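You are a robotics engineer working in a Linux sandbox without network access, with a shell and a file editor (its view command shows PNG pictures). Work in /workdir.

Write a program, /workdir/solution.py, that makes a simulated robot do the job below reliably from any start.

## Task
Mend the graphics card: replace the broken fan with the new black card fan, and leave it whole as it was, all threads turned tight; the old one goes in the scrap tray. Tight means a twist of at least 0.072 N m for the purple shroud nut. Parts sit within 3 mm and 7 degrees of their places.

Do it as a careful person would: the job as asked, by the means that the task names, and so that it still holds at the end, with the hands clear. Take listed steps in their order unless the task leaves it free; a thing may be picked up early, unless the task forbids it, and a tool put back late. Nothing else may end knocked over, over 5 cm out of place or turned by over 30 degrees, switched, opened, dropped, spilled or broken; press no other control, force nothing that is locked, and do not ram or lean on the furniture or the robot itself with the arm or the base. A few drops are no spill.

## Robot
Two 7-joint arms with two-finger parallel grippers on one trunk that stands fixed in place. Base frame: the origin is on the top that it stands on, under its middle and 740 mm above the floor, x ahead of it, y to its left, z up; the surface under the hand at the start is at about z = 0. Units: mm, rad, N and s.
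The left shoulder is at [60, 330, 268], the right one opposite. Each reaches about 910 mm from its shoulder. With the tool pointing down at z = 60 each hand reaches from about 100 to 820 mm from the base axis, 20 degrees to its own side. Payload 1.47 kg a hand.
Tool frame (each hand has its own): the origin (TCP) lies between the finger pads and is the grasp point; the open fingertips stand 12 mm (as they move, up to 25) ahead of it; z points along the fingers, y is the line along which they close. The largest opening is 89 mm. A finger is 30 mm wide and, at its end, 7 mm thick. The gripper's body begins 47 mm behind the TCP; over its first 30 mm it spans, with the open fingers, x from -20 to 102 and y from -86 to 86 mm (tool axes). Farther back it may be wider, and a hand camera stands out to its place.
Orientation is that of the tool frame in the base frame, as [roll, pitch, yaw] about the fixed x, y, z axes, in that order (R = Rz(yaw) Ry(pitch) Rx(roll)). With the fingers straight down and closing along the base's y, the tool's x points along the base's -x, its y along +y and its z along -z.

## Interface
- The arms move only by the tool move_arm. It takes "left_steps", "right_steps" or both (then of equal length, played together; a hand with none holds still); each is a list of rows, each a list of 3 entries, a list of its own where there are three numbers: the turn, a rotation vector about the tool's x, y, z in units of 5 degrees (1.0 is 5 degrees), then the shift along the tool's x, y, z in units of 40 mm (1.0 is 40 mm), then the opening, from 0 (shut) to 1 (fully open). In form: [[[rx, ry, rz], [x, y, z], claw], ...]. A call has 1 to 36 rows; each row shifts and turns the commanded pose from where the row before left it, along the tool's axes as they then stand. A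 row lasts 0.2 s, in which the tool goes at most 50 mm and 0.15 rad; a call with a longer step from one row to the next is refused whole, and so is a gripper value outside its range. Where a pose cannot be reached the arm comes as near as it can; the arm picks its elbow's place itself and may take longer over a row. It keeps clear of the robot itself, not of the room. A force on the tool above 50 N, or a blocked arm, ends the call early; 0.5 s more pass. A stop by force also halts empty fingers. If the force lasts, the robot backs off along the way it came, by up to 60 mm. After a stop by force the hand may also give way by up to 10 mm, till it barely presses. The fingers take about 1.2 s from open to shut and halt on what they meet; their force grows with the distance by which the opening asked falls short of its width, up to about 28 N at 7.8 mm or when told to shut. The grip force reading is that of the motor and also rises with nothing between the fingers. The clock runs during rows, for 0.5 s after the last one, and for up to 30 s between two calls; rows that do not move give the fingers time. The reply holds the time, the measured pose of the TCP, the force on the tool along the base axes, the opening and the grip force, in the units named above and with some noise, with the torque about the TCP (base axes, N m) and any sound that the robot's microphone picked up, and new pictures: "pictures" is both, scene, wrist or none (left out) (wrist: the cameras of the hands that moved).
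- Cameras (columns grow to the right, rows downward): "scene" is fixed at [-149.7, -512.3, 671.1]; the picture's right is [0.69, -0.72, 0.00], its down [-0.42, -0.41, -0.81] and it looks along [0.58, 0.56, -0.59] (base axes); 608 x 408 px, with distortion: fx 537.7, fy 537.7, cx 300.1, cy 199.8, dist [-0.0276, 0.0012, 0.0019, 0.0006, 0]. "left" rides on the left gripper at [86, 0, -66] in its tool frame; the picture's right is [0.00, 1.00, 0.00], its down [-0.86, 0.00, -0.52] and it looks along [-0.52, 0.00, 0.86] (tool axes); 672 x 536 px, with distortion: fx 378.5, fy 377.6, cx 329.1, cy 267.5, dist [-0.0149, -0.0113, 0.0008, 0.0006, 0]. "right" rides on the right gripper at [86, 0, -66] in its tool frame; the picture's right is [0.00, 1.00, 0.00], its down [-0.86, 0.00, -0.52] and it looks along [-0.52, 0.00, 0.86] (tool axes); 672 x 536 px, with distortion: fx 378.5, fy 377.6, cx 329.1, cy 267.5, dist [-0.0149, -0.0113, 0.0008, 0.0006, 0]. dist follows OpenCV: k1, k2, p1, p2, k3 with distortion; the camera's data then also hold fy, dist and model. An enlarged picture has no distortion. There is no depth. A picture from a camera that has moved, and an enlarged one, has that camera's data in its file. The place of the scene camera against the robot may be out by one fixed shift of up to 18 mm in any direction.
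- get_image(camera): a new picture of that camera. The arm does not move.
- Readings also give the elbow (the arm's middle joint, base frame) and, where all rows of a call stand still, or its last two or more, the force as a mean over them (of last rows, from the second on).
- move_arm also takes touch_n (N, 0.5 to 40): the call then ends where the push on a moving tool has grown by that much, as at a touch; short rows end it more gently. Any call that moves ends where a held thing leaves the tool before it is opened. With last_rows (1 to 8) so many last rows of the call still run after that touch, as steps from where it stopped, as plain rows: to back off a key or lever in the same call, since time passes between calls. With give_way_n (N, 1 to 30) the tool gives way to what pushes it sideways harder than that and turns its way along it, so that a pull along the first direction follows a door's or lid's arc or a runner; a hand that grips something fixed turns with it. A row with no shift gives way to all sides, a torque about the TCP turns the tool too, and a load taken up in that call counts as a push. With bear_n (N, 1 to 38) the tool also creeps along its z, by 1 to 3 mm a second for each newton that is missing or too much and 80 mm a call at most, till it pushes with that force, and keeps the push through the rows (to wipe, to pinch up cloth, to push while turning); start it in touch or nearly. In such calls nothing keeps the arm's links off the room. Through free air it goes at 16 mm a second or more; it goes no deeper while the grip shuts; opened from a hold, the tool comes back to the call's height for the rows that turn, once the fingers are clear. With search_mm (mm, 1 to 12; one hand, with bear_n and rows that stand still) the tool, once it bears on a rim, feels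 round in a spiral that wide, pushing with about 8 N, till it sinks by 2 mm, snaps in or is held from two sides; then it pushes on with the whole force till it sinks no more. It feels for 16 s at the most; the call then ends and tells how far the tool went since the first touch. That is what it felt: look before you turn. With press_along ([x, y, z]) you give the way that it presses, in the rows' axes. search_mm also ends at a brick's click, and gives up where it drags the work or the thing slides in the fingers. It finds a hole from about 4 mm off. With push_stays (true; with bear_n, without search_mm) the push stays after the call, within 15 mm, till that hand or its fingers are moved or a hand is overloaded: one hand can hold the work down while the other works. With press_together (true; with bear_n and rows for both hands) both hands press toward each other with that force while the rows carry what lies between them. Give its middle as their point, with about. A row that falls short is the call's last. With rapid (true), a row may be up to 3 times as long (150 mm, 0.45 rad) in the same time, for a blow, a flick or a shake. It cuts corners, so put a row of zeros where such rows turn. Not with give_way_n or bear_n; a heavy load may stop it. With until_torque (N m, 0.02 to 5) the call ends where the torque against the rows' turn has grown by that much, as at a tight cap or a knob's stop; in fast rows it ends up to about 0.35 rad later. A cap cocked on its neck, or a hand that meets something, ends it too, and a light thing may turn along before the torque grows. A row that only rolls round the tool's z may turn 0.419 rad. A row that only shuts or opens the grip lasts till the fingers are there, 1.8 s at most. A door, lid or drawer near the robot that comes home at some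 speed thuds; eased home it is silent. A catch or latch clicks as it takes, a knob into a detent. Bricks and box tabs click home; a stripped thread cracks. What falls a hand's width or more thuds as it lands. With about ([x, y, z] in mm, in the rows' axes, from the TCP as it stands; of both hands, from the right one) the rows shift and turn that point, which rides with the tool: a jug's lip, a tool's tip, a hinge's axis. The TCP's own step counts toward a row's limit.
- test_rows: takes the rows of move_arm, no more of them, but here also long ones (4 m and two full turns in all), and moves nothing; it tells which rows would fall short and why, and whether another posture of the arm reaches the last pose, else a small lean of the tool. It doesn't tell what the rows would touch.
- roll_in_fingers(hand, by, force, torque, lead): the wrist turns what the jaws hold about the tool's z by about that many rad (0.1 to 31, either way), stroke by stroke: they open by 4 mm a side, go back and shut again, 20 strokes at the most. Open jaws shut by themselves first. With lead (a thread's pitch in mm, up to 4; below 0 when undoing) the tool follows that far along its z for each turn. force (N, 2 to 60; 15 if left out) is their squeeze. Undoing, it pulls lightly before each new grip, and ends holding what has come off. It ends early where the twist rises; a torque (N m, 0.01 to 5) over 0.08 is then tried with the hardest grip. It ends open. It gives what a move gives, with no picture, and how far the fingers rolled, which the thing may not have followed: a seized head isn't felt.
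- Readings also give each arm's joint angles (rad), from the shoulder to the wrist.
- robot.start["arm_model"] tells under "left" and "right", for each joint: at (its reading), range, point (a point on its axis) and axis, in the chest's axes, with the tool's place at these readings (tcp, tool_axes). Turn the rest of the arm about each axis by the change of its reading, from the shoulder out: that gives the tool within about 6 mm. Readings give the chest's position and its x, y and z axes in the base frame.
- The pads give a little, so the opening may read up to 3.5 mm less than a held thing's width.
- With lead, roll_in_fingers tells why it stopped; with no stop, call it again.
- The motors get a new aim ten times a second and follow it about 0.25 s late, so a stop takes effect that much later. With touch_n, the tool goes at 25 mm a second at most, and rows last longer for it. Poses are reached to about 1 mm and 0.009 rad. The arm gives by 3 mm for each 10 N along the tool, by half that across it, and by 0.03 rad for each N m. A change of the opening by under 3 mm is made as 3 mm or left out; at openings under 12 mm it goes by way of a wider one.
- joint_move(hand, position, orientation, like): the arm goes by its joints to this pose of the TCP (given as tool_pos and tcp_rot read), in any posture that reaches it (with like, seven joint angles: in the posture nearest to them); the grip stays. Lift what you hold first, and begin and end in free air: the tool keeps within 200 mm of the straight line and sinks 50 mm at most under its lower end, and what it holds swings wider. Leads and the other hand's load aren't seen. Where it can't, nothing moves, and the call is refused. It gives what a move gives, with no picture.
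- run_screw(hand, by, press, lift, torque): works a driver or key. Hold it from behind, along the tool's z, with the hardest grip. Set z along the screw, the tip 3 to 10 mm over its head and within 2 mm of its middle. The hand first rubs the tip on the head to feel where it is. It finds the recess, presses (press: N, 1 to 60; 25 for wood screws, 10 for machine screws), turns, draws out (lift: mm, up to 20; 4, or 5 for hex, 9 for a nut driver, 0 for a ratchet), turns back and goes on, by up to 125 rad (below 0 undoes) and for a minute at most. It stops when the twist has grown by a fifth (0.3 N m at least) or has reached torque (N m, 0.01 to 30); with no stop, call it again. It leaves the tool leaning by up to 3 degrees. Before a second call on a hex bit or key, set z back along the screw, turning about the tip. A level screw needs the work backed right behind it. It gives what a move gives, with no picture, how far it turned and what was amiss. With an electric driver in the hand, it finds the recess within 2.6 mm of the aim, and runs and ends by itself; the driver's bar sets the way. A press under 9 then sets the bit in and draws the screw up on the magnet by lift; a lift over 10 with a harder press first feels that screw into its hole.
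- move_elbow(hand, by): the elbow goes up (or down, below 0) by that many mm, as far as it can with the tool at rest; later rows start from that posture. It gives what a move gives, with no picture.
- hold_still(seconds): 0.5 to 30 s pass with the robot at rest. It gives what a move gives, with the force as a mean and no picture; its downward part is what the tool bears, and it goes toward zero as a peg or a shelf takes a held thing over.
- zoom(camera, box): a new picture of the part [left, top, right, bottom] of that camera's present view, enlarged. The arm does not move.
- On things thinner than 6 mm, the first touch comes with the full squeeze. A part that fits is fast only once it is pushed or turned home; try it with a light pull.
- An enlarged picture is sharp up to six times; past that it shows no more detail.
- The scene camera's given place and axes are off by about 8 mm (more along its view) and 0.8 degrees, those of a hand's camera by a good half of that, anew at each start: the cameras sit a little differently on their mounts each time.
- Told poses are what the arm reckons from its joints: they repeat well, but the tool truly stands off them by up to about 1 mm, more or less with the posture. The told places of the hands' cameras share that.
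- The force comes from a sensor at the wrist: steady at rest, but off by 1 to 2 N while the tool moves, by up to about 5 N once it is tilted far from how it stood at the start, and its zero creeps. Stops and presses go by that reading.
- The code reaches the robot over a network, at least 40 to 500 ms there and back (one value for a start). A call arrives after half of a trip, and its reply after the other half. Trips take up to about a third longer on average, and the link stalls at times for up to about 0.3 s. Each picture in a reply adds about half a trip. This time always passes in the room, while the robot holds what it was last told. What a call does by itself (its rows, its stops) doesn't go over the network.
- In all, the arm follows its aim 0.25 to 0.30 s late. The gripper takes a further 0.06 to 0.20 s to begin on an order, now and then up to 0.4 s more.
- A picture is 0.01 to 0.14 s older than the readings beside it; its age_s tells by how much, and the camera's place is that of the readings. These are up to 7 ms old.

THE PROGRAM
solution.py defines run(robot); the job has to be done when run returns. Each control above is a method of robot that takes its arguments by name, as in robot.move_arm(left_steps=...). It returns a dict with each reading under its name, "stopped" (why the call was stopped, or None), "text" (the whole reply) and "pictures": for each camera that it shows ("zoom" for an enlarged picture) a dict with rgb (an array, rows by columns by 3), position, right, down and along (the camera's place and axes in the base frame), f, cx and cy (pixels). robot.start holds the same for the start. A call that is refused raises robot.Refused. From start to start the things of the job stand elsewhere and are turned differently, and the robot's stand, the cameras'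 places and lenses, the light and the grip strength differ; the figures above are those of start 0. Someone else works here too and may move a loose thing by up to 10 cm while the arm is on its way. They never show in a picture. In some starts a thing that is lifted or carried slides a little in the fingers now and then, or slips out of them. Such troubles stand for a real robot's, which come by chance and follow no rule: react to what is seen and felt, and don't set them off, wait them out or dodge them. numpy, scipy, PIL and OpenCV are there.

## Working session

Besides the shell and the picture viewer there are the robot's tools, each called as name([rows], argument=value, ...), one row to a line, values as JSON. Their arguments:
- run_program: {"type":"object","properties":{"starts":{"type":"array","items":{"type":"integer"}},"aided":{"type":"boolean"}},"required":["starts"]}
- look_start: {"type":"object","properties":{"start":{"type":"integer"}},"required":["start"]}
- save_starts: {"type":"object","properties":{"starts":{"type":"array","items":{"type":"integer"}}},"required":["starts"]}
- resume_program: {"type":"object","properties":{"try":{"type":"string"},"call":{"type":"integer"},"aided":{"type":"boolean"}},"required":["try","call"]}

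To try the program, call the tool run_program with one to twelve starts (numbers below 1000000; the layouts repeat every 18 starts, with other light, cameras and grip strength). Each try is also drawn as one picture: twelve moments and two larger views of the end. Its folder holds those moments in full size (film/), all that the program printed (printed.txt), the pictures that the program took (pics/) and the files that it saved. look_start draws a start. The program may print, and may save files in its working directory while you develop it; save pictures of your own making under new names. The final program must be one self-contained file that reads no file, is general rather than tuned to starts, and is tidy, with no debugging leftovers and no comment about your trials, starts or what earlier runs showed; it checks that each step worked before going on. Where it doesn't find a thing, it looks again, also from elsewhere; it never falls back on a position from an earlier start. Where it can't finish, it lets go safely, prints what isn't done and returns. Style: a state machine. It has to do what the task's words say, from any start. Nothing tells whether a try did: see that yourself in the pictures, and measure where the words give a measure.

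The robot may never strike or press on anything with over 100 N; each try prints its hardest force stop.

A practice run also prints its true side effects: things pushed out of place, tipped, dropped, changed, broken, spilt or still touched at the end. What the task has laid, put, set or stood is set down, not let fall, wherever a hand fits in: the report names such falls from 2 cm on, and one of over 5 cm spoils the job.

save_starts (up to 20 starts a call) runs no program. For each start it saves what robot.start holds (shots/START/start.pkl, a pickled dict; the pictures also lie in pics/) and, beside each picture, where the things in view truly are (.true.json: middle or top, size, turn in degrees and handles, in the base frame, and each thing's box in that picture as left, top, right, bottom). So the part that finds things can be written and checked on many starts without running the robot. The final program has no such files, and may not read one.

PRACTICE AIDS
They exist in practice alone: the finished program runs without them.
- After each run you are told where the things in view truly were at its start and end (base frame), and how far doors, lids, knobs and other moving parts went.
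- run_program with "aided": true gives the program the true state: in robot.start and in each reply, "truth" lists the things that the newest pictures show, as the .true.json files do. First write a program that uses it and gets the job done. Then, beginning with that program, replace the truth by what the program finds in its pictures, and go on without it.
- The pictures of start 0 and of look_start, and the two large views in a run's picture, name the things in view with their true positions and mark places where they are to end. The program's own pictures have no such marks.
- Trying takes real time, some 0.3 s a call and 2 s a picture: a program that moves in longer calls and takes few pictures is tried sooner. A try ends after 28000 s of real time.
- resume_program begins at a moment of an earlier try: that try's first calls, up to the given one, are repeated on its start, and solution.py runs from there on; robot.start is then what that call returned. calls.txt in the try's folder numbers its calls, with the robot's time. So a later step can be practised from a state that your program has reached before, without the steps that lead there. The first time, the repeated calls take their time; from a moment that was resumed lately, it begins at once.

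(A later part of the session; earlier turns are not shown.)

```bash
cd /workdir && cat src/c_see.py src/d_parts.py
```

```text
# ---------------------------------------------------------------- pictures

TABLE_COLOUR = np.array([0.81, 1.0, 1.19])


def purple(rgb):
    return np.minimum(rgb[..., 0], rgb[..., 2]) - rgb[..., 1]


def red(rgb):
    return rgb[..., 0] - rgb[..., 1:].max(-1)


def warm(rgb):
    return rgb[..., 0] - rgb[..., 2]


def pale(rgb):
    return rgb.min(-1)


def dark(rgb):
    return -pale(rgb)


def share(tint, rgb):
    """A tint's strength, whatever the light."""
    return tint(rgb) / (rgb.mean(-1) + 0.15)


class View:
    """A white-balanced picture with its camera's pose and lens."""

    def __init__(self, picture, mount, gains):
        self.told = pose_of(picture['position'])
        self.told[:3, :3] = np.array([picture['right'], picture['down'], picture['along']]).T
        self.stand(self.told @ mount)
        self.focal = np.array([picture['f'], picture.get('fy', picture['f'])])
        self.middle = np.array([picture['cx'], picture['cy']])
        self.lens = np.array(picture.get('dist', np.zeros(5)), float)
        self.rgb = cv2.GaussianBlur((picture['rgb'] * gains).astype(np.float32), (0, 0), 0.8)
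        self.size = np.array(self.rgb.shape[1::-1])

    def stand(self, pose):
        self.pose, self.eye = pose, pose[:3, 3]

    def project(self, points):
        seen = (np.asarray(points, float) - self.eye) @ self.pose[:3, :3]
        x, y = np.moveaxis(np.clip(seen[..., :2] / np.maximum(seen[..., 2:], 1e-3), -1.25, 1.25), -1, 0)
        k1, k2, p1, p2, k3 = self.lens
        square = x * x + y * y
        bulge = 1 + square * (k1 + square * (k2 + square * k3))
        return self.middle + self.focal * np.stack([x * bulge + 2 * p1 * x * y + p2 * (square + 2 * x * x),
                                                    y * bulge + 2 * p2 * x * y + p1 * (square + 2 * y * y)], -1)

    def locate(self, pixels, height):
        """The points at a height that the pixels show."""
        flat = (np.asarray(pixels, float).reshape(-1, 1, 2) - self.middle) / self.focal
        flat = cv2.undistortPoints(flat, np.eye(3), self.lens)[:, 0]
        rays = np.c_[flat, np.ones(len(flat))] @ self.pose[:3, :3].T
        return self.eye + rays * ((height - self.eye[2]) / rays[:, 2])[:, None]

    def shows(self, pixels, margin=0):
        return ((pixels >= margin) & (pixels <= self.size - 1 - margin)).all(-1)

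    def colours(self, pixels):
        return cv2.remap(self.rgb, pixels.astype(np.float32), None, cv2.INTER_LINEAR, borderMode=cv2.BORDER_REPLICATE)


def find_outlines(view, mask, height):
    """The outlines of a mask's patches, laid on the plane at a height."""
    mask = cv2.morphologyEx(mask.astype(np.uint8), cv2.MORPH_OPEN, np.ones((2, 2), np.uint8))
    contours = cv2.findContours(mask, cv2.RETR_EXTERNAL, cv2.CHAIN_APPROX_NONE)[0]
    return [view.locate(contour, height)[:, :2].astype(np.float32) for contour in contours if len(contour) > 10]


def find_blobs(view, tint, level, height, smallest, largest):
    """Middles of the compact patches of a tint, with an area in a range of square mm."""
    blobs = []
    for outline in find_outlines(view, share(tint, view.rgb) > level, height):
        moments = cv2.moments(cv2.convexHull(outline))
        area = moments['m00']
        if smallest < area < largest and area > 1.7 * cv2.minEnclosingCircle(outline)[1] ** 2:
            blobs.append(np.array([moments['m10'] / area, moments['m01'] / area, height]))
    return blobs


# ---------------------------------------------------------------- outlines, and fitting them to pictures

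Shape = namedtuple('Shape', 'edges tint contrast')
Fit = namedtuple('Fit', 'pose support')


def circle(x, y, radius, count=32):
    """Points and outward normals of a disc's edge, or of a hole's for a radius below zero."""
    angles = np.arange(count) * 2 * PI / count
    ways = np.c_[np.cos(angles), np.sin(angles)]
    return [x, y] + abs(radius) * ways, np.sign(radius) * ways


def oblong(half_x, half_y, corner, step=3.0):
    points, normals = [], []
    for normal, out, along in (([1, 0], half_x, half_y), ([0, 1], half_y, half_x)):
        for sign, run in product((1, -1), np.linspace(corner - along, along - corner, int(2 * along / step))):
            points.append(sign * out * np.array(normal) + run * np.array(normal[::-1]))
            normals.append(sign * np.array(normal))
    return np.array(points), np.array(normals, float)


def rim(outline, top, foot, eye):
    """Silhouette of an upright wall: its foot where the wall faces the eye, else its top edge."""
    points, normals = outline
    heights = np.where(((eye[:2] - points) * normals).sum(1) > 0, foot, top)
    normals = np.c_[normals, np.zeros(len(points))]
    return np.stack([np.c_[points, heights], normals, np.cross(UP, normals)], 1)[np.isfinite(heights)]


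def post(x, y, radius, top, foot, eye, count=8):
    """The two side lines of an upright cylinder."""
    toward = eye[:2] - [x, y]
    if length(toward) < 0.2 * (eye[2] - top):
        return np.zeros((0, 3, 3))
    lines = []
    for sign, height in product((1, -1), np.linspace(foot, top, count)):
        angle = np.arctan2(toward[1], toward[0]) + sign * np.arccos(radius / length(toward))
        normal = np.array([np.cos(angle), np.sin(angle), 0.0])
        lines.append([[x, y, height] + radius * normal, normal, UP])
    return np.array(lines)


def find_edges(view, shape, pose, reach):
    """How far out the picture's edges lie from the shape's, and how that changes with the pose."""
    points, normals, tangents = np.moveaxis(shape.edges(apply(np.linalg.inv(pose), view.eye)), 1, 0)

    def pixels(shift=0.0):
        return view.project(apply(pose, points + shift))

    here = pixels()
    across = (pixels(0.1 * tangents) - here)[:, ::-1] * [1, -1]
    across *= np.sign((across * (pixels(0.1 * normals) - here)).sum(1))[:, None] / (length(across)[:, None] + 1e-9)
    scale = view.focal[0] / ((apply(pose, points) - view.eye) @ view.pose[:3, 2])
    width = max(0.25, reach / 8, 1.5 / scale.mean())
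    offsets = np.linspace(-reach, reach, 33)
    ahead, behind = (view.colours(here[:, None] + (scale[:, None] * across)[:, None] * (offsets + side)[:, None])
                     for side in (width, -width))
    light = (ahead + behind).mean((1, 2))[:, None] / 2 + 0.15
    drop = ndimage.gaussian_filter1d((shape.tint(behind) - shape.tint(ahead)) / light, 1.0, axis=1, mode='nearest')
    rows, best = np.arange(len(points)), (drop * np.exp(-0.5 * (offsets / reach) ** 2)).argmax(1)
    near = abs(offsets - offsets[best][:, None]) < 1.6 * width
    peak = np.maximum(drop - 0.6 * drop[rows, best][:, None], 0) * near + 1e-9 * near
    found = (drop[rows, best] > shape.contrast) & (best % 32 > 0)
    moves = list(np.eye(3)) + [np.cross(axis, points) for axis in np.eye(3)]
    slopes = np.stack([((pixels(1e-3 * move) - here) * across).sum(1) * 1e3 / scale for move in moves], 1)
    shown = view.shows(here, 2)
    return np.where(found, peak @ offsets / peak.sum(1), np.inf)[shown], slopes[shown]


def fit(views, shapes, pose, freedom, reach=3.0):
    """Fit outlines to the views. Freedom is how far the pose may be out along its own six axes."""
    prior, moved = 1 / np.maximum(freedom, 1e-6) ** 2, np.zeros(6)
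    for reach in np.geomspace(reach, 0.8, 5):
        misses, slopes = map(np.concatenate, zip(*(find_edges(view, shape, pose, reach) for view, shape in product(views, shapes))))
        found, count = np.isfinite(misses), len(misses)
        misses, slopes, change = misses[found], slopes[found], np.zeros(6)
        for spread in np.geomspace(reach, reach / 4, 8):
            weights = 4.0 / (1 + ((misses - slopes @ change) / spread) ** 2) ** 2
            change = np.linalg.solve(slopes.T * weights @ slopes + np.diag(prior), slopes.T * weights @ misses - prior * moved)
        pose, moved = nudged(pose, change), moved + change
    return Fit(pose, (abs(misses - slopes @ change) < 0.35).sum() / max(count, 10))


# ---------------------------------------------------------------- the parts
# A loose part's frame lies in the middle of its top face; the card's lies on the table under its middle.

STUDS = [(-21.0, -76.0), (21.0, -76.0), (21.0, 76.0), (-21.0, 76.0)]
SEAT_Y = 36.0
FAN_TOP, PLATE_TOP, STUD_TOP, NUT_TOP = 42.0, 45.0, 54.0, 58.5
FAN_MARKS = [(-20.0, -20.0), (20.0, -20.0), (20.0, 20.0), (-20.0, 20.0)]
HUB_DEPTH = 0.9


def nut_edges(eye):
    return np.concatenate([rim(circle(0, 0, 7.8), 0, -10.3, eye), rim(circle(0, 0, -2.32, 24), 0, 0, eye),
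                           post(0, 0, 7.95, -1, -9, eye, 4)])


def held_nut_edges(eye):
    edges = np.concatenate([rim(circle(0, 0, 7.8, 48), 0, np.nan, eye), rim(circle(0, 0, 7.05, 48), np.nan, -13.5, eye)])
    return edges[abs(edges[:, 0, 1]) < 4.5]


def bore_edges(eye):
    return rim(circle(0, 0, -2.32, 24), 0, 0, eye)


def shroud_edges(eye):
    holes = [rim(circle(0, y, -23.0), 0, np.nan, eye) for y in (-SEAT_Y, SEAT_Y)]
    holes += [rim(circle(x, y, -2.7, 12), 0, 0, eye) for x, y in STUDS]
    return np.concatenate(holes + [rim(oblong(29, 84, 2, 5.0), 0, np.nan, eye)])


def tray_edges(eye):
    return rim(oblong(55, 60, 3), 0, -24, eye)


def hub_edges(eye):
    return rim(circle(0, 0, 7.8), -HUB_DEPTH, -HUB_DEPTH, eye)


def mark_edges(eye):
    return np.concatenate([rim(circle(x, y, -1.55, 12), 0, 0, eye) for x, y in FAN_MARKS])


def standoff_edges(eye):
    corners, lines = circle(0, 0, 4.04, 6)[0][:, ::-1], []
    for stud, sign in product(STUDS, (1, -1)):
        toward = np.r_[eye[:2] - stud, 0]
        normal = sign * np.cross(UP, toward) / length(toward)
        corner = stud + corners[(corners @ normal[:2]).argmax()]
        if length(toward) > 0.2 * eye[2]:
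            lines += [[[*corner, height], normal, UP] for height in np.linspace(28, FAN_TOP - 1, 12)]
    return np.reshape(lines, (-1, 3, 3))


def stud_edges(eye):
    return np.concatenate([post(0, 0, 2.0, -1.5, -7.5, eye), rim(circle(0, 0, 2.0, 16), -0.8, np.nan, eye)])


KNURL = Shape(nut_edges, purple, 0.04)
HELD_KNURL = Shape(held_nut_edges, dark, 0.15)
BORE = Shape(bore_edges, pale, 0.06)
PLATE = Shape(shroud_edges, pale, 0.12)
WALLS = Shape(tray_edges, red, 0.2)
HUB = Shape(hub_edges, red, 0.15)
MARKS = Shape(mark_edges, pale, 0.1)
STANDOFFS = Shape(standoff_edges, warm, 0.1)
STUD = Shape(stud_edges, dark, 0.1)


def spot_nuts(view, height):
    return [pose_of(blob + 4 * UP) for blob in find_blobs(view, purple, 0.12, height - 4, 110, 600)]


def spot_shrouds(view, height):
    """Pairs of fan holes in a pale plate."""
    mask = (pale(view.rgb) > 1.05).astype(np.uint8)
    holes = []
    for contour in cv2.findContours(1 - mask, cv2.RETR_LIST, cv2.CHAIN_APPROX_NONE)[0]:
        if len(contour) > 40:
            middle, sizes, _ = cv2.fitEllipse(cv2.convexHull(view.locate(contour, height)[:, :2].astype(np.float32)).repeat(5, 0))
            if 34 < min(sizes) and max(sizes) < 60:
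                holes.append(np.array([*middle, height]))
    return [pose_of((a + b) / 2, np.arctan2(*(b - a)[1::-1]) + PI / 2)
            for a, b in combinations(holes, 2) if 56 < length(b - a) < 90]


def spot_fans(view, height):
    """Squares of four ring marks."""
    middle, steps = view.locate(view.size / 2, height)[0], np.arange(-130, 130, 1 / 3)
    grid = middle + np.stack([*np.meshgrid(steps, steps), np.zeros((len(steps),) * 2)], -1)
    pixels = view.project(grid)
    top = pale(view.colours(pixels)) + 0.1
    core = cv2.GaussianBlur(top, (0, 0), 1.5)
    ring = np.min([ndimage.shift(core, way, order=0, mode='nearest') for way in circle(0, 0, 6.3, 16)[0]], 0)
    score = ndimage.uniform_filter(ring / core, 3) * view.shows(pixels, 3)
    peaks = np.argwhere((score == ndimage.maximum_filter(score, 13)) & (score > 1.1))
    peaks = tuple(peaks[np.argsort(-score[tuple(peaks.T)])[:40]].T)
    marks, pixels, squares = grid[peaks], pixels[peaks], {}
    for a, b in combinations(range(len(marks)), 2):
        middle, arm = (marks[a] + marks[b]) / 2, np.cross(UP, marks[b] - marks[a]) / 2
        gaps = length(marks - [[middle - arm], [middle + arm]])
        if 21 < length(arm) < 37 and gaps.min(1).max() < 7:
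            corners = [a, gaps[0].argmin(), b, gaps[1].argmin()]
            squares[frozenset(corners)] = corners, pose_of(middle, np.arctan2(arm[1], arm[0]) - 0.75 * PI)
    fans, model = [], np.c_[FAN_MARKS, np.zeros(4)]
    for corners, guess in squares.values():
        best = least_squares(lambda change: (view.project(apply(nudged(guess, change), model)) - pixels[corners]).ravel(),
                             np.zeros(6), x_scale=[30, 30, 30, 1, 1, 1])
        if abs(best.fun).max() < 0.5 * view.focal[0] / length(view.eye - guess[:3, 3]):
            fans.append(nudged(guess, best.x))
    return fans


def colour_round(view, pose, radius):
    """The median colour on a circle about a part's middle."""
    points = np.c_[circle(0, 0, radius, 24)[0], np.zeros(24)]
    return np.median(view.colours(view.project(apply(pose, points))[None])[0], 0)


def spot_black_fans(view, height):
    return [fan for fan in spot_fans(view, height) if share(red, colour_round(view, fan, 4)) > 0.35]


def spot_red_hubs(view, height):
    """From afar, where its marks do not show, a black fan is a red disc in a dark ring."""
    discs = [pose_of(blob + HUB_DEPTH * UP) for blob in find_blobs(view, red, 0.3, height - HUB_DEPTH, 110, 330)]
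    return [disc for disc in discs if colour_round(view, disc, 22).mean() < 0.6]


def spot_broken_fans(view, height):
    hubs = [(fan, colour_round(view, fan, 4)) for fan in spot_fans(view, height)]
    return [fan for fan, hub in hubs if share(red, hub) < 0.35 and share(warm, hub) > 0.1]


def spot_trays(view, height):
    trays = []
    for outline in find_outlines(view, share(red, view.rgb) > 0.3, height):
        middle, sizes, angle = cv2.minAreaRect(outline)
        if 95 < min(sizes) and max(sizes) < 150:
            trays.append(pose_of([*middle, height], np.radians(angle) + PI / 2 * (sizes[0] > sizes[1])))
    return trays


def spot_cards(view):
    """Four nuts in an oblong round one red hub; the card's y axis points to that hub."""
    nuts = [nut[:3, 3] * [1, 1, 0] for nut in spot_nuts(view, NUT_TOP)]
    diagonals = [(a, b) for a, b in combinations(nuts, 2) if abs(length(b - a) - 2 * length(STUDS[0])) < 10]
    hubs, cards = find_blobs(view, red, 0.3, FAN_TOP, 110, 330), []
    for (a, b), (c, d) in combinations(diagonals, 2):
        along = max(b - a + d - c, b - a + c - d, key=length)
        if length(a + b - c - d) < 12 and abs(min(length(a - c), length(a - d)) - 2 * STUDS[1][0]) < 7:
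            ways = [pose_of((a + b + c + d) / 4, np.arctan2(along[1], along[0]) + turn) for turn in (PI / 2, -PI / 2)]
            ways = [way for way in ways if any(length(hub - apply(way, [0, SEAT_Y, FAN_TOP])) < 10 for hub in hubs)]
            cards += ways * (len(ways) == 1)
    return cards


# Of a kind of part: its outlines, its finder and how far off a fit may begin; its height and half sizes; the turn after which it looks the same;
# how deep below its top the fingertips take it, how far ahead of the TCP they then are, the open gap and its width.
Kind = namedtuple('Kind', 'shapes spot slack height half period depth reach gap width')

NUT = Kind([KNURL], spot_nuts, 3.0, 13.5, (8, 8), 0.0, 10.8, 25.3, 26.0, 15.7)
SHROUD = Kind([PLATE], spot_shrouds, 7.0, 10.0, (29, 84), PI, -1.7, 25.3, 34.0, 12.0)
BLACK_FAN = Kind([MARKS, HUB], spot_black_fans, 1.2, 12.0, (25, 25), PI / 2, 8.5, 23.0, 64.0, 50.1)
BROKEN_FAN = BLACK_FAN._replace(shapes=[MARKS], spot=spot_broken_fans)
TRAY = Kind([WALLS], spot_trays, 8.0, 24.0, (55, 60), PI, 0.0, 0.0, FULL_OPENING, 0.0)


class Part:
    def __init__(self, name, kind, pose):
        self.name, self.kind, self.pose, self.lost = name, kind, pose, False

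    @property
    def place(self):
        return self.pose[:3, 3]
```

```bash
cd /workdir && cat src/e_bench.py src/f_hand.py
```

```text
# ---------------------------------------------------------------- the bench

OUTLOOKS = [(300, -100, PI), (330, -330, -PI / 2), (330, -100, 0.0), (280, 60, PI / 2)]
OUTLOOK_HEIGHT = 400.0
CAMERA_DOWN = 0.54


class Table:
    """Where the table is bare, and a guess of how high things stand elsewhere: the wider, the higher."""

    STEP = 5.0
    CORNER = np.array([-200.0, -700.0])

    def __init__(self, views):
        self.cells = np.dstack([self.CORNER + self.STEP * np.indices((200, 240)).transpose(1, 2, 0), np.zeros((200, 240))])
        bare = False
        for view in views:
            pixels = view.project(self.cells)
            colours = view.colours(pixels)
            bare |= view.shows(pixels) & (share(warm, colours) < -0.18) & (share(purple, colours) < 0) & (pale(colours) > 0.35)
        self.rooms = self.STEP * ndimage.distance_transform_edt(bare)
        self.heights = 3 * self.STEP * ndimage.distance_transform_edt(~bare)

    def cap(self, pose, half, height):
        """Take note that the thing in an oblong is no higher than this."""
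        inside = (abs(apply(np.linalg.inv(pose), self.cells)[..., :2]) < np.add(half, 20)).all(-1)
        self.heights[inside] = np.minimum(self.heights[inside], height)

    def sample(self, layer, points):
        return ndimage.map_coordinates(layer, np.moveaxis((points[..., :2] - self.CORNER) / self.STEP, -1, 0), order=1)

    def room(self, points):
        return self.sample(self.rooms, points)

    def clash(self, points):
        """How deep the points lie in things, in all."""
        return np.maximum(self.sample(self.heights, points) - points[..., 2], 0).sum(-1)


class Bench:
    """The robot's hands and eye, and what is known of the table."""

    def __init__(self, robot):
        self.robot, self.reply = robot, robot.start
        self.arm, self.idle = Arm(self, 'right'), Arm(self, 'left')
        self.mount, self.gains = np.eye(4), np.ones(3) / 128
        self.views, self.table = [], None
        self.lens = robot.start['pictures']['right']
        self.camera = np.linalg.inv(self.arm.pose) @ View(self.lens, self.mount, self.gains).told

    def look(self):
        return View(self.robot.get_image(camera='right')['pictures']['right'], self.mount, self.gains)

    def zoom(self, point, radius):
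        """An enlarged view of a point's surroundings."""
        seen = apply(np.linalg.inv(self.arm.pose @ self.camera @ self.mount), point)
        size = np.array(self.lens['rgb'].shape[1::-1])
        half = np.clip(radius * self.lens['f'] / seen[2], 45, size[1] / 2 - 1) * size / size[1]
        middle = np.clip([self.lens['cx'], self.lens['cy']] + self.lens['f'] * seen[:2] / seen[2], half, size - half)
        box = np.r_[middle - half, middle + half].round().astype(int).tolist()
        return View(self.robot.zoom(camera='right', box=box)['pictures']['zoom'], self.mount, self.gains)

    def survey(self):
        """Look straight down on the table from all round."""
        self.views = []
        for x, y, heading in OUTLOOKS:
            self.arm.go(FULL_OPENING, *self.arm.route(self.arm.facing([x, y, OUTLOOK_HEIGHT], heading, CAMERA_DOWN), OUTLOOK_HEIGHT), rest=2)
            picture = self.robot.get_image(camera='right')['pictures']['right']
            if self.table is None and not self.views:
                self.gains = TABLE_COLOUR / np.median(picture['rgb'][:330].reshape(-1, 3), 0)
            self.views.append(View(picture, self.mount, self.gains))

    def chart(self):
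        for view in self.views:
            view.stand(view.told @ self.mount)
        self.table = Table(self.views)

    def calibrate(self, hub):
        """Find how the camera truly sits on the hand, from views of a fan's hub from all round."""
        arm, sights = self.arm, []
        middle = arm.bearing(hub)
        for turn, ahead, aside, above in ((2.3, 0, 0, 150), (2.3, 80, 0, 90), (2.3, 0, 0, 55), (0.8, 0, 70, 70), (0.8, 0, 0, 55),
                                          (-0.8, 0, -70, 70), (-0.8, 0, 0, 55), (-2.3, 0, 0, 55), (-2.3, 0, 0, 150)):
            spot = Spot(*(hub + above * UP), middle + turn)
            arm.go(spot.shifted(-spot.pose[:3, :2] @ [ahead, aside]), rest=2)
            view = self.zoom(hub, 35 if len(sights) < 2 else 22)
            blobs = find_blobs(view, red, 0.3, hub[2], 120, 300)
            if not blobs:
                continue
            guess = min(blobs, key=lambda blob: length(blob - hub))
            found = fit([view], [HUB], pose_of(guess + HUB_DEPTH * UP), [20, 20, 20, 0, 0, 0])
            if found.support > 0.7:
                sights.append((view, view.project(apply(found.pose, -HUB_DEPTH * UP))))
                self.mount, hub, scatter = solve_mount(sights, hub)
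        if len(sights) < 7 or scatter > 0.5:
            raise Setback('the camera could not be calibrated')
        note('mount', self.mount[:3, 3], 'scatter', scatter, len(sights))


def solve_mount(sights, guess):
    def misses(unknown):
        mount, hub, gaps = nudged(np.eye(4), unknown[:6]), guess + [*unknown[6:], 0], []
        for view, pixel in sights:
            view.stand(view.told @ mount)
            gaps.append((view.project(hub) - pixel) * length(hub - view.eye) / view.focal[0])
        return np.r_[np.concatenate(gaps), 0.1 * unknown / scales]

    scales = np.array([6, 6, 6, 0.01, 0.01, 0.01, 10, 10])
    best = least_squares(misses, np.zeros(8), x_scale=scales)
    return nudged(np.eye(4), best.x[:6]), guess + [*best.x[6:], 0], best.fun[:-8].std()


# ---------------------------------------------------------------- finding, taking and putting parts

TRAVEL_HEIGHT = 105.0
LOOK_HEIGHT = 95.0
ABOVE_ALL = 330.0
CARRY_CLEARANCE = 66.0
LEANS = [0.0, -0.2, 0.2, -0.35, 0.35, -0.5, 0.5]
FLAT = np.array([20, 20, 0, 0, 0, 0.3])
FREE = np.array([5, 5, 5, 0.1, 0.1, 0.1])


def hand_points(gap):
    """Points of the fingertips, the linkages and the camera, with some air round them, in the tool frame."""
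    tips = product((-14, 0, 14), (-gap / 2 - 9, gap / 2 + 9), [22])
    links = product((-25, 25), (-gap / 2 - 50, gap / 2 + 50), [-50])
    return np.array([*tips, *links, *product((80, 112), (-22, 22), [-48])], float)


def levelled(pose, height):
    return pose_of([*pose[:2, 3], height], yaw_of(pose))


def turned_to(pose, heading, period):
    """The same part, described with its x axis as near to a heading as its symmetry allows."""
    turn = heading - yaw_of(pose)
    return nudged(pose, [0, 0, 0, 0, 0, turn - (wrap(turn, period) if period else 0)])


class Hand:
    """Handles loose parts with the working arm."""

    def __init__(self, bench):
        self.bench, self.arm = bench, bench.arm
        self.held = self.grip = self.spot = None

    def grasp(self, kind, pose, heading, lean):
        """The spot at which the fingers take a part."""
        spot = self.arm.facing(pose[:3, 3] + (15 * abs(np.sin(lean)) - kind.depth) * UP, heading, lean)
        return spot.shifted(-kind.reach * spot.pose[:3, 2])

    def hover(self, kind, spot):
        """The spot over a grasp from which the camera sees the whole part."""
        return spot.at(spot.z + kind.depth - kind.reach + LOOK_HEIGHT)

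    def route(self, spot, level=TRAVEL_HEIGHT):
        """The lowest way to a spot on which the hand is clear of all that stands on the table."""
        arm, points = self.arm, hand_points(self.arm.gap)
        for level in np.arange(level, ABOVE_ALL + 40, 40):
            ends = [end.at(max(level, arm.spot.z, spot.z)) for end in (arm.spot, spot)]
            if not self.bench.table.clash(np.array([apply(Spot(*step).pose, points) for step in np.linspace(*ends, 20)])).any():
                break
        return arm.route(spot, level)

    def stance(self, kind, pose):
        """The most upright grasp that is within reach and keeps the hand clear of other things."""
        arm, options = self.arm, []
        middle, step = arm.bearing(pose[:3, 3]), kind.period or PI / 6
        for heading, lean in product(np.arange(yaw_of(pose), yaw_of(pose) + 6.2, step), LEANS):
            spot = self.grasp(kind, pose, heading, lean)
            if abs(spot.heading - middle) < WRIST_RANGE:
                clash = self.bench.table.clash(apply(spot.pose, hand_points(kind.gap)))
                options.append((clash + 100 * abs(lean) + abs(spot.heading - middle), spot))
        for _, spot in sorted(options):
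            if arm.reaches(*self.route(self.hover(kind, spot)), spot):
                return spot
        return None

    def measure(self, kind, pose, freedom, reach=2.0):
        """Fit a part's outlines to a close view, or None if they are not there."""
        view = self.bench.zoom(pose[:3, 3], max(kind.half) * 1.2 + 6)
        found = fit([view], kind.shapes, pose, freedom, reach)
        note('measure', found.pose[:3, 3], 'off', (found.pose - pose)[:3, 3], 'tilt', tilt_of(found.pose), 'support', found.support)
        return found.pose if found.support > 0.55 else None

    def pick_out(self, part, view, near, others):
        """The pose of the part of this kind that a view shows nearest to a place, or None."""
        kind = part.kind
        guesses = sorted(kind.spot(view, near[2]), key=lambda guess: length(guess[:3, 3] - near))
        for guess in guesses[:4] + [part.pose]:
            found = fit([view], kind.shapes, guess, FREE if kind.period else FLAT, kind.slack)
            note('sight', part.name, found.pose[:3, 3], 'off', (found.pose - part.pose)[:3, 3], 'tilt', tilt_of(found.pose), 'support', found.support)
            if found.support > 0.55 and -4 < found.pose[2, 3] - kind.height < 65 and not others(found.pose):
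                return turned_to(found.pose, yaw_of(part.pose), kind.period)
        return None

    def examine(self, part, others):
        """Go over where a part was last seen; tells whether it is there."""
        kind = part.kind
        for _ in range(3):
            self.spot = self.stance(kind, part.pose)
            if self.spot is None:
                return False
            self.arm.go(kind.gap, *self.route(self.hover(kind, self.spot)), rest=2)
            pose = self.pick_out(part, self.bench.zoom(part.place, max(kind.half) * 1.3 + 15), part.place, others)
            if pose is None:
                return False
            moved, part.pose = length(pose[:3, 3] - part.place), pose
            if moved < 8:
                return True
        return False

    def search(self, part, others):
        """Look through enlarged views from above, round where a part was last; tells whether it was seen."""
        arm, middle = self.arm, part.place * [1, 1, 0]
        tiles = sorted(product((-130, 0, 130), (-130, 0, 130), [part.kind.height]), key=length)
        for turn in (0.0, 2.0, -2.0):
            outward = arm.bearing(middle)
            over = [*arm.base + np.clip(length(middle[:2] - arm.base), 330, 600) * np.array([np.cos(outward), np.sin(outward)]), ABOVE_ALL]
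            steps = arm.route(Spot(*over, outward + turn, CAMERA_DOWN), ABOVE_ALL)
            if not arm.reaches(*steps):
                continue
            arm.go(FULL_OPENING, *steps, rest=2)
            for tile in tiles:
                pose = self.pick_out(part, self.bench.zoom(middle + tile, max(90, 1.5 * max(part.kind.half))), middle + tile, others)
                if pose is not None:
                    part.pose = pose
                    self.bench.table.cap(pose, part.kind.half, pose[2, 3])
                    return True
        return False

    def find(self, part, others=lambda pose: False):
        """End over a part with its pose known. Others tells the poses of like parts."""
        if part.lost or not self.examine(part, others):
            part.lost = True
            if not (self.search(part, others) and self.examine(part, others)):
                raise Setback(f'the {part.name} was not found')
        part.lost = False

    def take(self, part):
        """Take the part that has just been found."""
        arm, kind = self.arm, part.kind
        pose = turned_to(part.pose, self.spot.heading, kind.period)
        spot = self.grasp(kind, pose, yaw_of(pose), self.spot.lean)
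        arm.go(spot.at(spot.z + 35))
        if arm.move(spot, stride=5, touch_n=4, rest=1):
            raise Setback(f'the fingers met something by the {part.name}')
        self.close_on(part)

    def close_on(self, part):
        arm, kind = self.arm, part.kind
        arm.go(0, rest=1)
        if abs(arm.opening - kind.width) > 2:
            raise Setback(f'the fingers missed the {part.name}')
        self.held = part
        part.pose = turned_to(part.pose, arm.spot.heading, kind.period)
        pose = self.measure(kind, part.pose, [2, 2, 0.5, 0.01, 0.01, 0.05 * bool(kind.period)])
        self.grip = np.linalg.inv(arm.pose) @ (part.pose if pose is None else pose)
        note('grip', self.grip[:3, 3], 'opening', arm.opening)

    def spot_for(self, goal):
        """The spot that brings the held part to a pose."""
        tool = goal @ np.linalg.inv(self.grip)
        return self.arm.facing(tool[:3, 3], yaw_of(tool), np.arcsin(tool[2, 0]))

    def check_hold(self):
        self.held.pose = self.arm.pose @ self.grip
        if abs(self.arm.opening - self.held.kind.width) > 2.5:
            self.held.lost = True
            raise Setback(f'the {self.held.name} left the fingers')

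    def carry(self, goal):
        """Bring the held part over a pose, and look how it sits in the fingers there."""
        arm, kind = self.arm, self.held.kind
        spot = self.spot_for(goal)
        level = spot.z - goal[2, 3] + kind.height + CARRY_CLEARANCE
        try:
            arm.go(arm.spot.at(max(level, arm.spot.z)), stride=10)
            arm.go(spot.at(level), stride=25, rest=2)
        finally:
            self.check_hold()
        pose = self.measure(kind, self.held.pose, [3, 0.3, 3, 0.01, 0.2, 0.01])
        if pose is not None:
            change = np.linalg.inv(self.held.pose) @ pose
            note('slid', change[:3, 3], Rotation.from_matrix(change[:3, :3]).as_rotvec())

    def lower(self, goal, start=6.0):
        """Lower the held part to a pose; tells how far above it the part came to rest."""
        arm, spot = self.arm, self.spot_for(goal)
        try:
            arm.go(spot.at(spot.z + start), stride=15, rest=1)
            arm.move(spot.at(spot.z - 4), stride=1.5, touch_n=2.5, rest=2)
        finally:
            self.check_hold()
        note('lowered', self.held.place - goal[:3, 3], arm.force)
        return self.held.place[2] - goal[2, 3]

    def feel_in(self, goal, width):
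        """Feel round for the seat of a part that rests on its rim; tells how far above its pose it ends."""
        arm = self.arm
        try:
            arm.move(arm.spot, bear_n=6, search_mm=width)
        finally:
            self.check_hold()
        note('felt', self.held.place - goal[:3, 3], arm.force, [line for line in self.bench.reply['text'].split('\n') if not line.startswith(('left', 'right', 'chest'))])
        return self.held.place[2] - goal[2, 3]

    def release(self):
        gap, self.held = self.held.kind.gap, None
        self.arm.go(gap, rest=1)
        self.rise()

    def rise(self):
        self.arm.go(self.arm.spot.at(max(TRAVEL_HEIGHT, self.arm.spot.z)), stride=20)
```

```bash
cd /workdir && cat src/g_job.py dev/common.py dev/mk.sh tmp/lib.py
```

```text
# ---------------------------------------------------------------- the job

STROKE = 4.59
ROLL_PER_ROW = 0.418
PITCH = 0.7
THREAD_LENGTH = 4.1
TWIST_WANTED = 0.12
BOARD_HALF = (55, 120)


class Repair:
    """The state machine. Each state looks at how things are, does its step and gives the next state."""

    def __init__(self, robot):
        self.bench = Bench(robot)
        self.arm, self.hand = self.bench.arm, Hand(self.bench)
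        self.card = self.tray = self.shroud = self.old_fan = self.new_fan = None
        self.nuts, self.turn = [], 0

    def on_card(self, x, y, z):
        return self.card @ pose_of([x, y, z])

    def near_card(self, pose):
        return (abs(apply(np.linalg.inv(self.card), pose[:3, 3])[:2]) < BOARD_HALF).all()

    def chart(self):
        self.bench.chart()
        self.bench.table.cap(self.card, BOARD_HALF, NUT_TOP)
        self.bench.table.cap(self.tray.pose, TRAY.half, TRAY.height)

    def clear_view(self):
        for arm in (self.arm, self.bench.idle):
            arm.go(arm.spot.at(OUTLOOK_HEIGHT))
        self.bench.idle.jump(self.bench.idle.facing([280, 520, OUTLOOK_HEIGHT], 0.7))
        self.arm.jump(self.arm.facing([*OUTLOOKS[0][:2], OUTLOOK_HEIGHT], OUTLOOKS[0][2], CAMERA_DOWN))
        return self.find_card

    def find_card(self):
        bench = self.bench
        bench.survey()
        cards = [card for view in bench.views for card in spot_cards(view)]
        if not cards:
            raise Setback('the card was not found')
        card = min(cards, key=lambda card: sum(length((card - other)[:3, 3]) for other in cards))
        bench.calibrate(apply(card, [0, SEAT_Y, FAN_TOP - HUB_DEPTH]))
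        bench.chart()
        cards = [other for view in bench.views for other in spot_cards(view)]
        self.card = min(cards, key=lambda other: length((card - other)[:3, 3]))
        return self.find_parts

    def find_parts(self):
        views = self.bench.views
        trays = [tray for view in views for tray in spot_trays(view, TRAY.height)]
        fans = [fan for view in views for fan in spot_red_hubs(view, BLACK_FAN.height) if not self.near_card(fan)]
        if not trays or not fans:
            self.bench.survey()
            raise Setback('the tray or the spare fan was not found')
        fan = max(fans, key=lambda fan: sum(length((fan - other)[:3, 3]) < 8 for other in fans))
        self.tray, self.new_fan = Part('scrap tray', TRAY, trays[0]), Part('new fan', BLACK_FAN, fan)
        self.shroud = Part('shroud', SHROUD, self.on_card(0, 0, PLATE_TOP))
        self.old_fan = Part('broken fan', BROKEN_FAN, self.on_card(0, -SEAT_Y, FAN_TOP))
        self.chart()
        self.new_fan.lost = True
        self.bench.table.cap(fan, (35, 35), BLACK_FAN.height)
        self.hand.find(self.shroud)
        self.card = levelled(self.shroud.pose, 0)
        self.nuts = [Part('nut', NUT, self.on_card(x, y, NUT_TOP)) for x, y in STUDS]
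        note('card', self.card[:3, 3], yaw_of(self.card), 'tray', self.tray.place, 'fan', self.new_fan.place)
        return self.undo_nut

    def come_to_nut(self, nut, turn):
        """Put the open fingers round a nut on its stud."""
        arm, hand = self.arm, self.hand
        spot = hand.grasp(NUT, nut.pose, arm.bearing(nut.place) + turn, 0.0)
        arm.go(NUT.gap, *hand.route(spot.at(spot.z + 45)), rest=2)
        pose = hand.measure(NUT, nut.pose, [3, 3, 0, 0, 0, 0], 3.0)
        if pose is None:
            raise Setback('a nut is not on its stud')
        nut.pose = pose
        spot = hand.grasp(NUT, pose, spot.heading, 0.0)
        if arm.move(spot, stride=5, touch_n=4, rest=1):
            raise Setback('the fingers met something by a nut')
        return spot

    def undo_nut(self):
        arm, nut = self.arm, self.nuts[self.turn]
        first = self.come_to_nut(nut, -STROKE / 2)
        for stroke in range(16):
            rise = min(stroke * PITCH * STROKE / (2 * PI), THREAD_LENGTH)
            start = first.at(first.z + rise)
            end = start._replace(heading=start.heading + STROKE)
            arm.go(start, rest=1)
            idle = arm.force[2]
            arm.go(0, end, end, swing=ROLL_PER_ROW)
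            if stroke >= 7:
                arm.go(end.at(end.z + 2.3), rest=3)
                note('tug', stroke, arm.force[2] - idle, arm.opening)
                if arm.force[2] - idle > -0.9:
                    nut.pose = pose_of(arm.place - (first.z - NUT_TOP) * UP + 0.3 * UP)
                    self.hand.close_on(nut)
                    return self.park_nut
                arm.go(end)
            arm.go(NUT.gap - 2, start, swing=ROLL_PER_ROW)
        raise Setback('a nut does not come off')

    def free_place(self, part, near):
        """The nearest pose on the bare table with room for a part and the hand that holds it."""
        table, kind, arm = self.bench.table, part.kind, self.arm
        yaw = yaw_of(self.card)
        spine = apply(pose_of([0, 0, 0], yaw), np.outer(np.linspace(-1, 1, 7), [0, kind.half[1] - kind.half[0], 0]))
        cells = table.cells.reshape(-1, 3)
        cells = cells[(abs(length(cells[:, :2] - arm.base) - 410) < 200)]
        points, need = cells[:, None] + spine, kind.half[0] + 24
        good = table.room(points).min(1) > need
        planned = [other for other in [*self.nuts, self.shroud, self.old_fan, self.new_fan, self.tray] if other is not part]
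        for other in planned:
            local = abs(apply(np.linalg.inv(other.pose), points)[..., :2])
            good &= length(np.maximum(local - other.kind.half, 0)).min(1) > need
        cells = cells[good]
        for cell in cells[np.argsort(length(cells - near * [1, 1, 0]))][:400]:
            goal = turned_to(pose_of(cell + kind.height * UP, yaw), arm.bearing(cell) if kind is not SHROUD else yaw_of(part.pose), kind.period)
            spot = self.hand.spot_for(goal)
            if table.clash(apply(spot.pose, hand_points(kind.gap))) < 1 and arm.reaches(*arm.route(spot, TRAVEL_HEIGHT)):
                return goal
        raise Setback('there is no room on the table')

    def park(self, near=None):
        part = self.hand.held
        goal = self.free_place(part, part.place if near is None else near)
        note('park', part.name, goal[:3, 3])
        self.hand.carry(goal)
        self.hand.lower(goal)
        self.hand.release()

    def lies_parked(self, part):
        return abs(part.place[2] - part.kind.height) < 2.5 and tilt_of(part.pose) < 0.08

    def park_nut(self):
        nut = self.nuts[self.turn]
        if self.hand.held:
            self.park(self.on_card(STUDS[self.turn][0], 1.8 * STUDS[self.turn][1], 0)[:3, 3])
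        else:
            self.find_nut(nut)
        self.turn += 1
        return self.undo_nut if self.turn < len(STUDS) else self.lift_shroud

    def find_nut(self, nut):
        nut.pose = levelled(nut.pose, NUT.height)
        self.hand.find(nut, lambda pose: any(length((pose - other.pose)[:2, 3]) < 12 for other in self.nuts if other is not nut))

    def lift_shroud(self):
        self.hand.find(self.shroud)
        if self.lies_parked(self.shroud):
            return self.scrap_fan
        self.hand.take(self.shroud)
        self.park()
        return self.lift_shroud

    def find_fan(self, fan):
        self.hand.find(fan, lambda pose: length((pose - self.on_card(0, SEAT_Y, FAN_TOP))[:3, 3]) < 8)

    def scrap_fan(self):
        hand, fan = self.hand, self.old_fan
        hand.find(self.tray)
        self.find_fan(fan)
        inside = apply(np.linalg.inv(self.tray.pose), fan.place)
        if (abs(inside[:2]) < 35).all() and inside[2] < -5:
            return self.seat_fan
        hand.take(fan)
        goal = turned_to(levelled(self.tray.pose, 4 + BROKEN_FAN.height), yaw_of(fan.pose), PI / 2)
        hand.carry(goal)
        hand.lower(goal)
        hand.release()
        return self.scrap_fan

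    def measure_card(self):
        """Fit the open card's standoffs, seen from two sides."""
        arm, views = self.arm, []
        middle = self.card[:3, 3] + 125 * UP
        for turn in (0.7, -0.7):
            heading = yaw_of(turned_to(self.card, arm.bearing(middle), PI)) + turn
            arm.go(FULL_OPENING, *self.hand.route(arm.facing(middle, heading)), rest=2)
            views += [self.bench.zoom(self.on_card(0, y, 36)[:3, 3], 38) for y in (STUDS[0][1], STUDS[2][1])]
        found = fit(views, [STANDOFFS], self.card, [2, 2, 0, 0, 0, 0.02], 2.0)
        note('card', (found.pose - self.card)[:3, 3], yaw_of(found.pose), 'support', found.support)
        if found.support < 0.4:
            raise Setback('the card could not be made out')
        self.card = found.pose

    def seat_fan(self):
        hand, fan = self.hand, self.new_fan
        self.measure_card()
        self.find_fan(fan)
        seat = self.on_card(0, -SEAT_Y, FAN_TOP)
        if length((fan.pose - seat)[:3, 3]) < 1.5 and tilt_of(fan.pose) < 0.04:
            return self.fit_shroud
        hand.take(fan)
        if self.arm.spot.lean:
            self.park()
            return self.seat_fan
        goal = turned_to(nudged(seat, [0, 0, 0, 0, 0, PI / 2]), self.arm.bearing(seat[:3, 3]), PI)
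        hand.carry(goal)
        goal = disturbed(goal, 'fan')
        if hand.lower(goal) > 1.2:
            hand.feel_in(goal, 3)
        hand.release()
        return self.seat_fan

    def fit_shroud(self):
        hand, shroud = self.hand, self.shroud
        hand.find(shroud)
        if length((shroud.pose - self.on_card(0, 0, PLATE_TOP))[:3, 3]) < 1.8 and tilt_of(shroud.pose) < 0.02:
            self.turn = 0
            return self.start_nut
        self.measure_card()
        hand.find(shroud)
        hand.take(shroud)
        goal = turned_to(self.on_card(0, 0, PLATE_TOP), yaw_of(shroud.pose), PI)
        hand.carry(goal)
        goal = disturbed(goal, 'shroud')
        if hand.lower(goal, 15) > 1.5:
            hand.feel_in(goal, 3)
        hand.release()
        return self.fit_shroud

    def start_nut(self):
        arm, hand, nut = self.arm, self.hand, self.nuts[self.turn]
        self.find_nut(nut)
        hand.take(nut)
        stud = self.on_card(*STUDS[self.turn], STUD_TOP)
        heading = arm.bearing(stud[:3, 3]) + STROKE / 2
        hand.carry(pose_of([*stud[:2, 3], NUT_TOP + THREAD_LENGTH], heading))
        found = fit([self.bench.zoom(stud[:3, 3] - 4 * UP, 12)], [STUD], stud, [2, 2, 0, 0, 0, 0], 2.0)
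        note('stud', (found.pose - stud)[:3, 3], found.support)
        goal = disturbed(pose_of([*found.pose[:2, 3], NUT_TOP + THREAD_LENGTH], heading), 'nut')
        if hand.lower(goal, 8) > 2.0:
            hand.feel_in(goal, 3)
        hand.held, nut.pose = None, pose_of(nut.place)
        return self.tighten_nut

    def tighten_nut(self):
        arm, nut = self.arm, self.nuts[self.turn]
        first = self.hand.grasp(NUT, nut.pose, arm.bearing(nut.place) + STROKE / 2, 0.0)
        for stroke in range(14):
            sunk = min(stroke * PITCH * STROKE / (2 * PI), THREAD_LENGTH)
            start = first.at(first.z - sunk)
            end = start._replace(heading=start.heading - STROKE, z=start.z - 0.6)
            arm.go(0, start.at(end.z))
            stopped = arm.move(end, swing=0.3, until_torque=0.06, rest=1)
            note('stroke', stroke, arm.spot.heading - start.heading, arm.read('moment'), arm.force, arm.opening, bool(stopped))
            if stopped:
                for _ in range(8):
                    arm.go(end._replace(heading=arm.spot.heading - 0.06), rest=2)
                    note('twist', arm.read('moment')[2], arm.opening)
                    if arm.read('moment')[2] > TWIST_WANTED:
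                        break
                if arm.read('moment')[2] > TWIST_WANTED:
                    break
            arm.go(NUT.gap - 2, end._replace(heading=arm.spot.heading), start.at(end.z), swing=ROLL_PER_ROW)
        arm.go(NUT.gap, rest=1)
        nut.pose = self.hand.measure(NUT, levelled(nut.pose, NUT_TOP), [0.3, 0.3, 5, 0, 0, 0], 4.0)
        self.hand.rise()
        self.turn += 1
        return self.start_nut if self.turn < len(STUDS) else None

    def recover(self):
        arm, hand = self.arm, self.hand
        if hand.held and abs(arm.opening - hand.held.kind.width) < 2.5:
            self.park()
        hand.held = None
        arm.move(max(arm.gap, arm.opening + 8, 24))
        hand.rise()


def run(robot):
    repair = Repair(robot)
    drive(repair, repair.clear_view)


def drive(repair, state):
    setbacks = 0
    while state and setbacks < 6:
        try:
            checkpoint(repair, state)
            state = state()
        except (Setback, repair.bench.robot.Refused) as setback:
            print(f'{state.__name__}: {setback}')
            setbacks += 1
            repair.recover()
import pickle, os, sys, traceback, copyreg, io, zlib
np.set_printoptions(precision=2, suppress=True, linewidth=220)
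LOG = open('log.txt', 'w')
TRACE = open('trace.txt', 'w')
DEV = {'calls': 0}
RESUME = None
def note(*items):
    def show(item):
        if isinstance(item, np.ndarray): return '[' + ' '.join('%.2f' % x for x in item.ravel()) + ']'
        return '%.3f' % item if isinstance(item, (float, np.floating)) else str(item)
    print('  ', DEV['calls'], *map(show, items), file=LOG, flush=True)
def disturbed(goal, what):
    return goal
class Spy:
    def __init__(self, robot):
        self.__dict__.update(real=robot, start=robot.start, Refused=robot.Refused)
    def __getattr__(self, name):
        def call(**kw):
            DEV['calls'] += 1
            r = getattr(self.real, name)(**kw)
            if r.get('stopped') and (not any(k in kw for k in ('touch_n', 'until_torque')) or 'left the' in r['stopped']): note('STOP', r['stopped'][:110], r.get('right_tool_pos'))
            if r.get('pictures'): DEV['pic'] = DEV.get('pic', 0) + 1
            if 'right_elbow' in r and name != 'zoom': _print(DEV['calls'], name, r['clock'], r['right_tool_pos'], r['right_joint angles'], r['right_elbow'], r['right_opening'], r.get('right_mean force', r['right_contact_force']), r['right_moment'], file=TRACE, flush=True)
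            for l in r['text'].split('\n'):
                if 'sound' in l: note('SOUND', l)
            return r
        return call
class Saver(pickle.Pickler):
    def persistent_id(self, o):
        if isinstance(o, Spy): return 'ROBOT'
        if isinstance(o, (type, Kind)) and globals().get(getattr(o, '__name__', '')) is o: return o.__name__
        if isinstance(o, Kind): return [k for k, v in globals().items() if v is o][0]
        if isinstance(o, View): return 'NONE'
class Loader(pickle.Unpickler):
    def persistent_load(self, k): return DEV['robot'] if k == 'ROBOT' else None if k == 'NONE' else globals()[k]
def checkpoint(repair, state):
    print(f'== {state.__name__} turn {repair.turn} call {DEV["calls"]} t {repair.bench.reply["clock"]}', file=LOG, flush=True)
    b = repair.bench; lens = b.lens; b.lens = dict(lens, rgb=np.zeros_like(lens['rgb'])); reply = b.reply; b.reply = None
    f = io.BytesIO(); Saver(f).dump((repair, state.__name__)); b.lens, b.reply = lens, reply
    open(f'cp{DEV["calls"]}.pkl', 'wb').write(zlib.compress(f.getvalue(), 1))
def restore(robot, path):
    DEV['robot'] = robot; DEV['calls'] = int(os.path.basename(path)[2:-4])
    repair, name = Loader(io.BytesIO(zlib.decompress(open(path, 'rb').read()))).load()
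    repair.bench.reply = robot.start; repair.bench.views = []
    return repair, getattr(repair, name)
_print = print
def print(*a, **k):
    _print(*a, **k)
    if 'file' not in k: _print('!!', DEV['calls'], *a, file=LOG, flush=True)
_run = run
def run(robot):
    try:
        if RESUME: drive(*restore(Spy(robot), RESUME))
        else: _run(Spy(robot))
    except Exception as e:
        traceback.print_exc(file=LOG); print('EXCEPTION', repr(e)[:200])
    LOG.close()
FITS = []
_view_init = View.__init__
def _tagged(self, picture, mount, gains):
    _view_init(self, picture, mount, gains); self.tag = DEV.get('pic', 0); DEV['cal'] = (mount, gains)
View.__init__ = _tagged
_fit = fit
def fit(views, shapes, pose, freedom, reach=3.0):
    found = _fit(views, shapes, pose, freedom, reach)
    names = [[k for k, v in globals().items() if v is s][0] for s in shapes]
    with open('fits.pkl', 'ab') as f: pickle.dump(dict(call=DEV['calls'], pics=[v.tag for v in views], cal=DEV['cal'], shapes=names, pose=pose, freedom=freedom, reach=reach, found=found.pose, support=found.support, by=sys._getframe(1).f_code.co_name, up=sys._getframe(2).f_code.co_name), f)
    return found
# usage: mk.sh [experiment|-] [try call]
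cd /workdir; cat src/[a-g]_*.py dev/common.py > solution.py
[ -n "$1" ] && [ "$1" != - ] && cat dev/$1.py >> solution.py
[ -n "$2" ] && echo "RESUME = '/workdir/runs/$2/cp$3.pkl'" >> solution.py
python -m py_compile solution.py
import pickle,json,glob,sys
from PIL import Image
for f in ('a_head','b_arm','c_see','d_parts'): exec(open(f'/workdir/src/{f}.py').read())
np.set_printoptions(precision=2,suppress=True,linewidth=200)
def load(p):
    d=json.load(open(p+'.json')); d['rgb']=np.array(Image.open(p+'.png').convert('RGB')); return d
def draw(view,items,k=1,crop=None):
    im=np.clip(view.rgb*150,0,255).astype(np.uint8); im=cv2.resize(im,None,fx=k,fy=k,interpolation=cv2.INTER_CUBIC)
    for shape,pose in items:
        for u in view.project(apply(pose,shape.edges(apply(np.linalg.inv(pose),view.eye))[:,0])):
            cv2.circle(im,tuple(int(round(a)) for a in (u+.5)*k-.5),1,(0,255,0),-1)
    return im
def sheet(ims,cols,out='/workdir/tmp/a.png',scale=1):
    h=max(i.shape[0] for i in ims); w=max(i.shape[1] for i in ims)
    W=np.zeros((h*-(-len(ims)//cols),w*cols,3),np.uint8)
    for k,i in enumerate(ims): W[k//cols*h:k//cols*h+i.shape[0],k%cols*w:k%cols*w+i.shape[1]]=i
    if scale!=1: W=cv2.resize(W,None,fx=scale,fy=scale,interpolation=cv2.INTER_AREA)
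    Image.fromarray(W).save(out)
import zlib,io,os
def cal_of(run):
    class Any:
        def __init__(s,*a,**k): pass
    class Ld(pickle.Unpickler):
        def persistent_load(s,k): return None if k in('ROBOT','NONE') else globals().get(k,Any)
    f=max(glob.glob(f'/workdir/runs/{run}/cp*.pkl'),key=lambda p:int(os.path.basename(p)[2:-4]))
    r,_=Ld(io.BytesIO(zlib.decompress(open(f,'rb').read()))).load(); return r.bench.mount,r.bench.gains
def pics_of(run): return sorted((p[:-4] for p in glob.glob(f'/workdir/runs/{run}/pics/*.png') if not os.path.basename(p).startswith('000')),key=lambda p:int(os.path.basename(p).split('_')[0]))
def fits_of(run):
    f=open(f'/workdir/runs/{run}/fits.pkl','rb'); out=[]; P=pics_of(run)
    while 1:
        try: r=pickle.load(f)
        except EOFError: return out
        r['files']=[P[k-1] for k in r['pics']]; r['run']=run; out.append(r)
def views_of(r): return [View(load(p),*r['cal']) for p in r['files']]
def shapes_of(r): return [globals()[n] for n in r['shapes']]
def rv(p): return Rotation.from_matrix(p[:3,:3]).as_rotvec()
```

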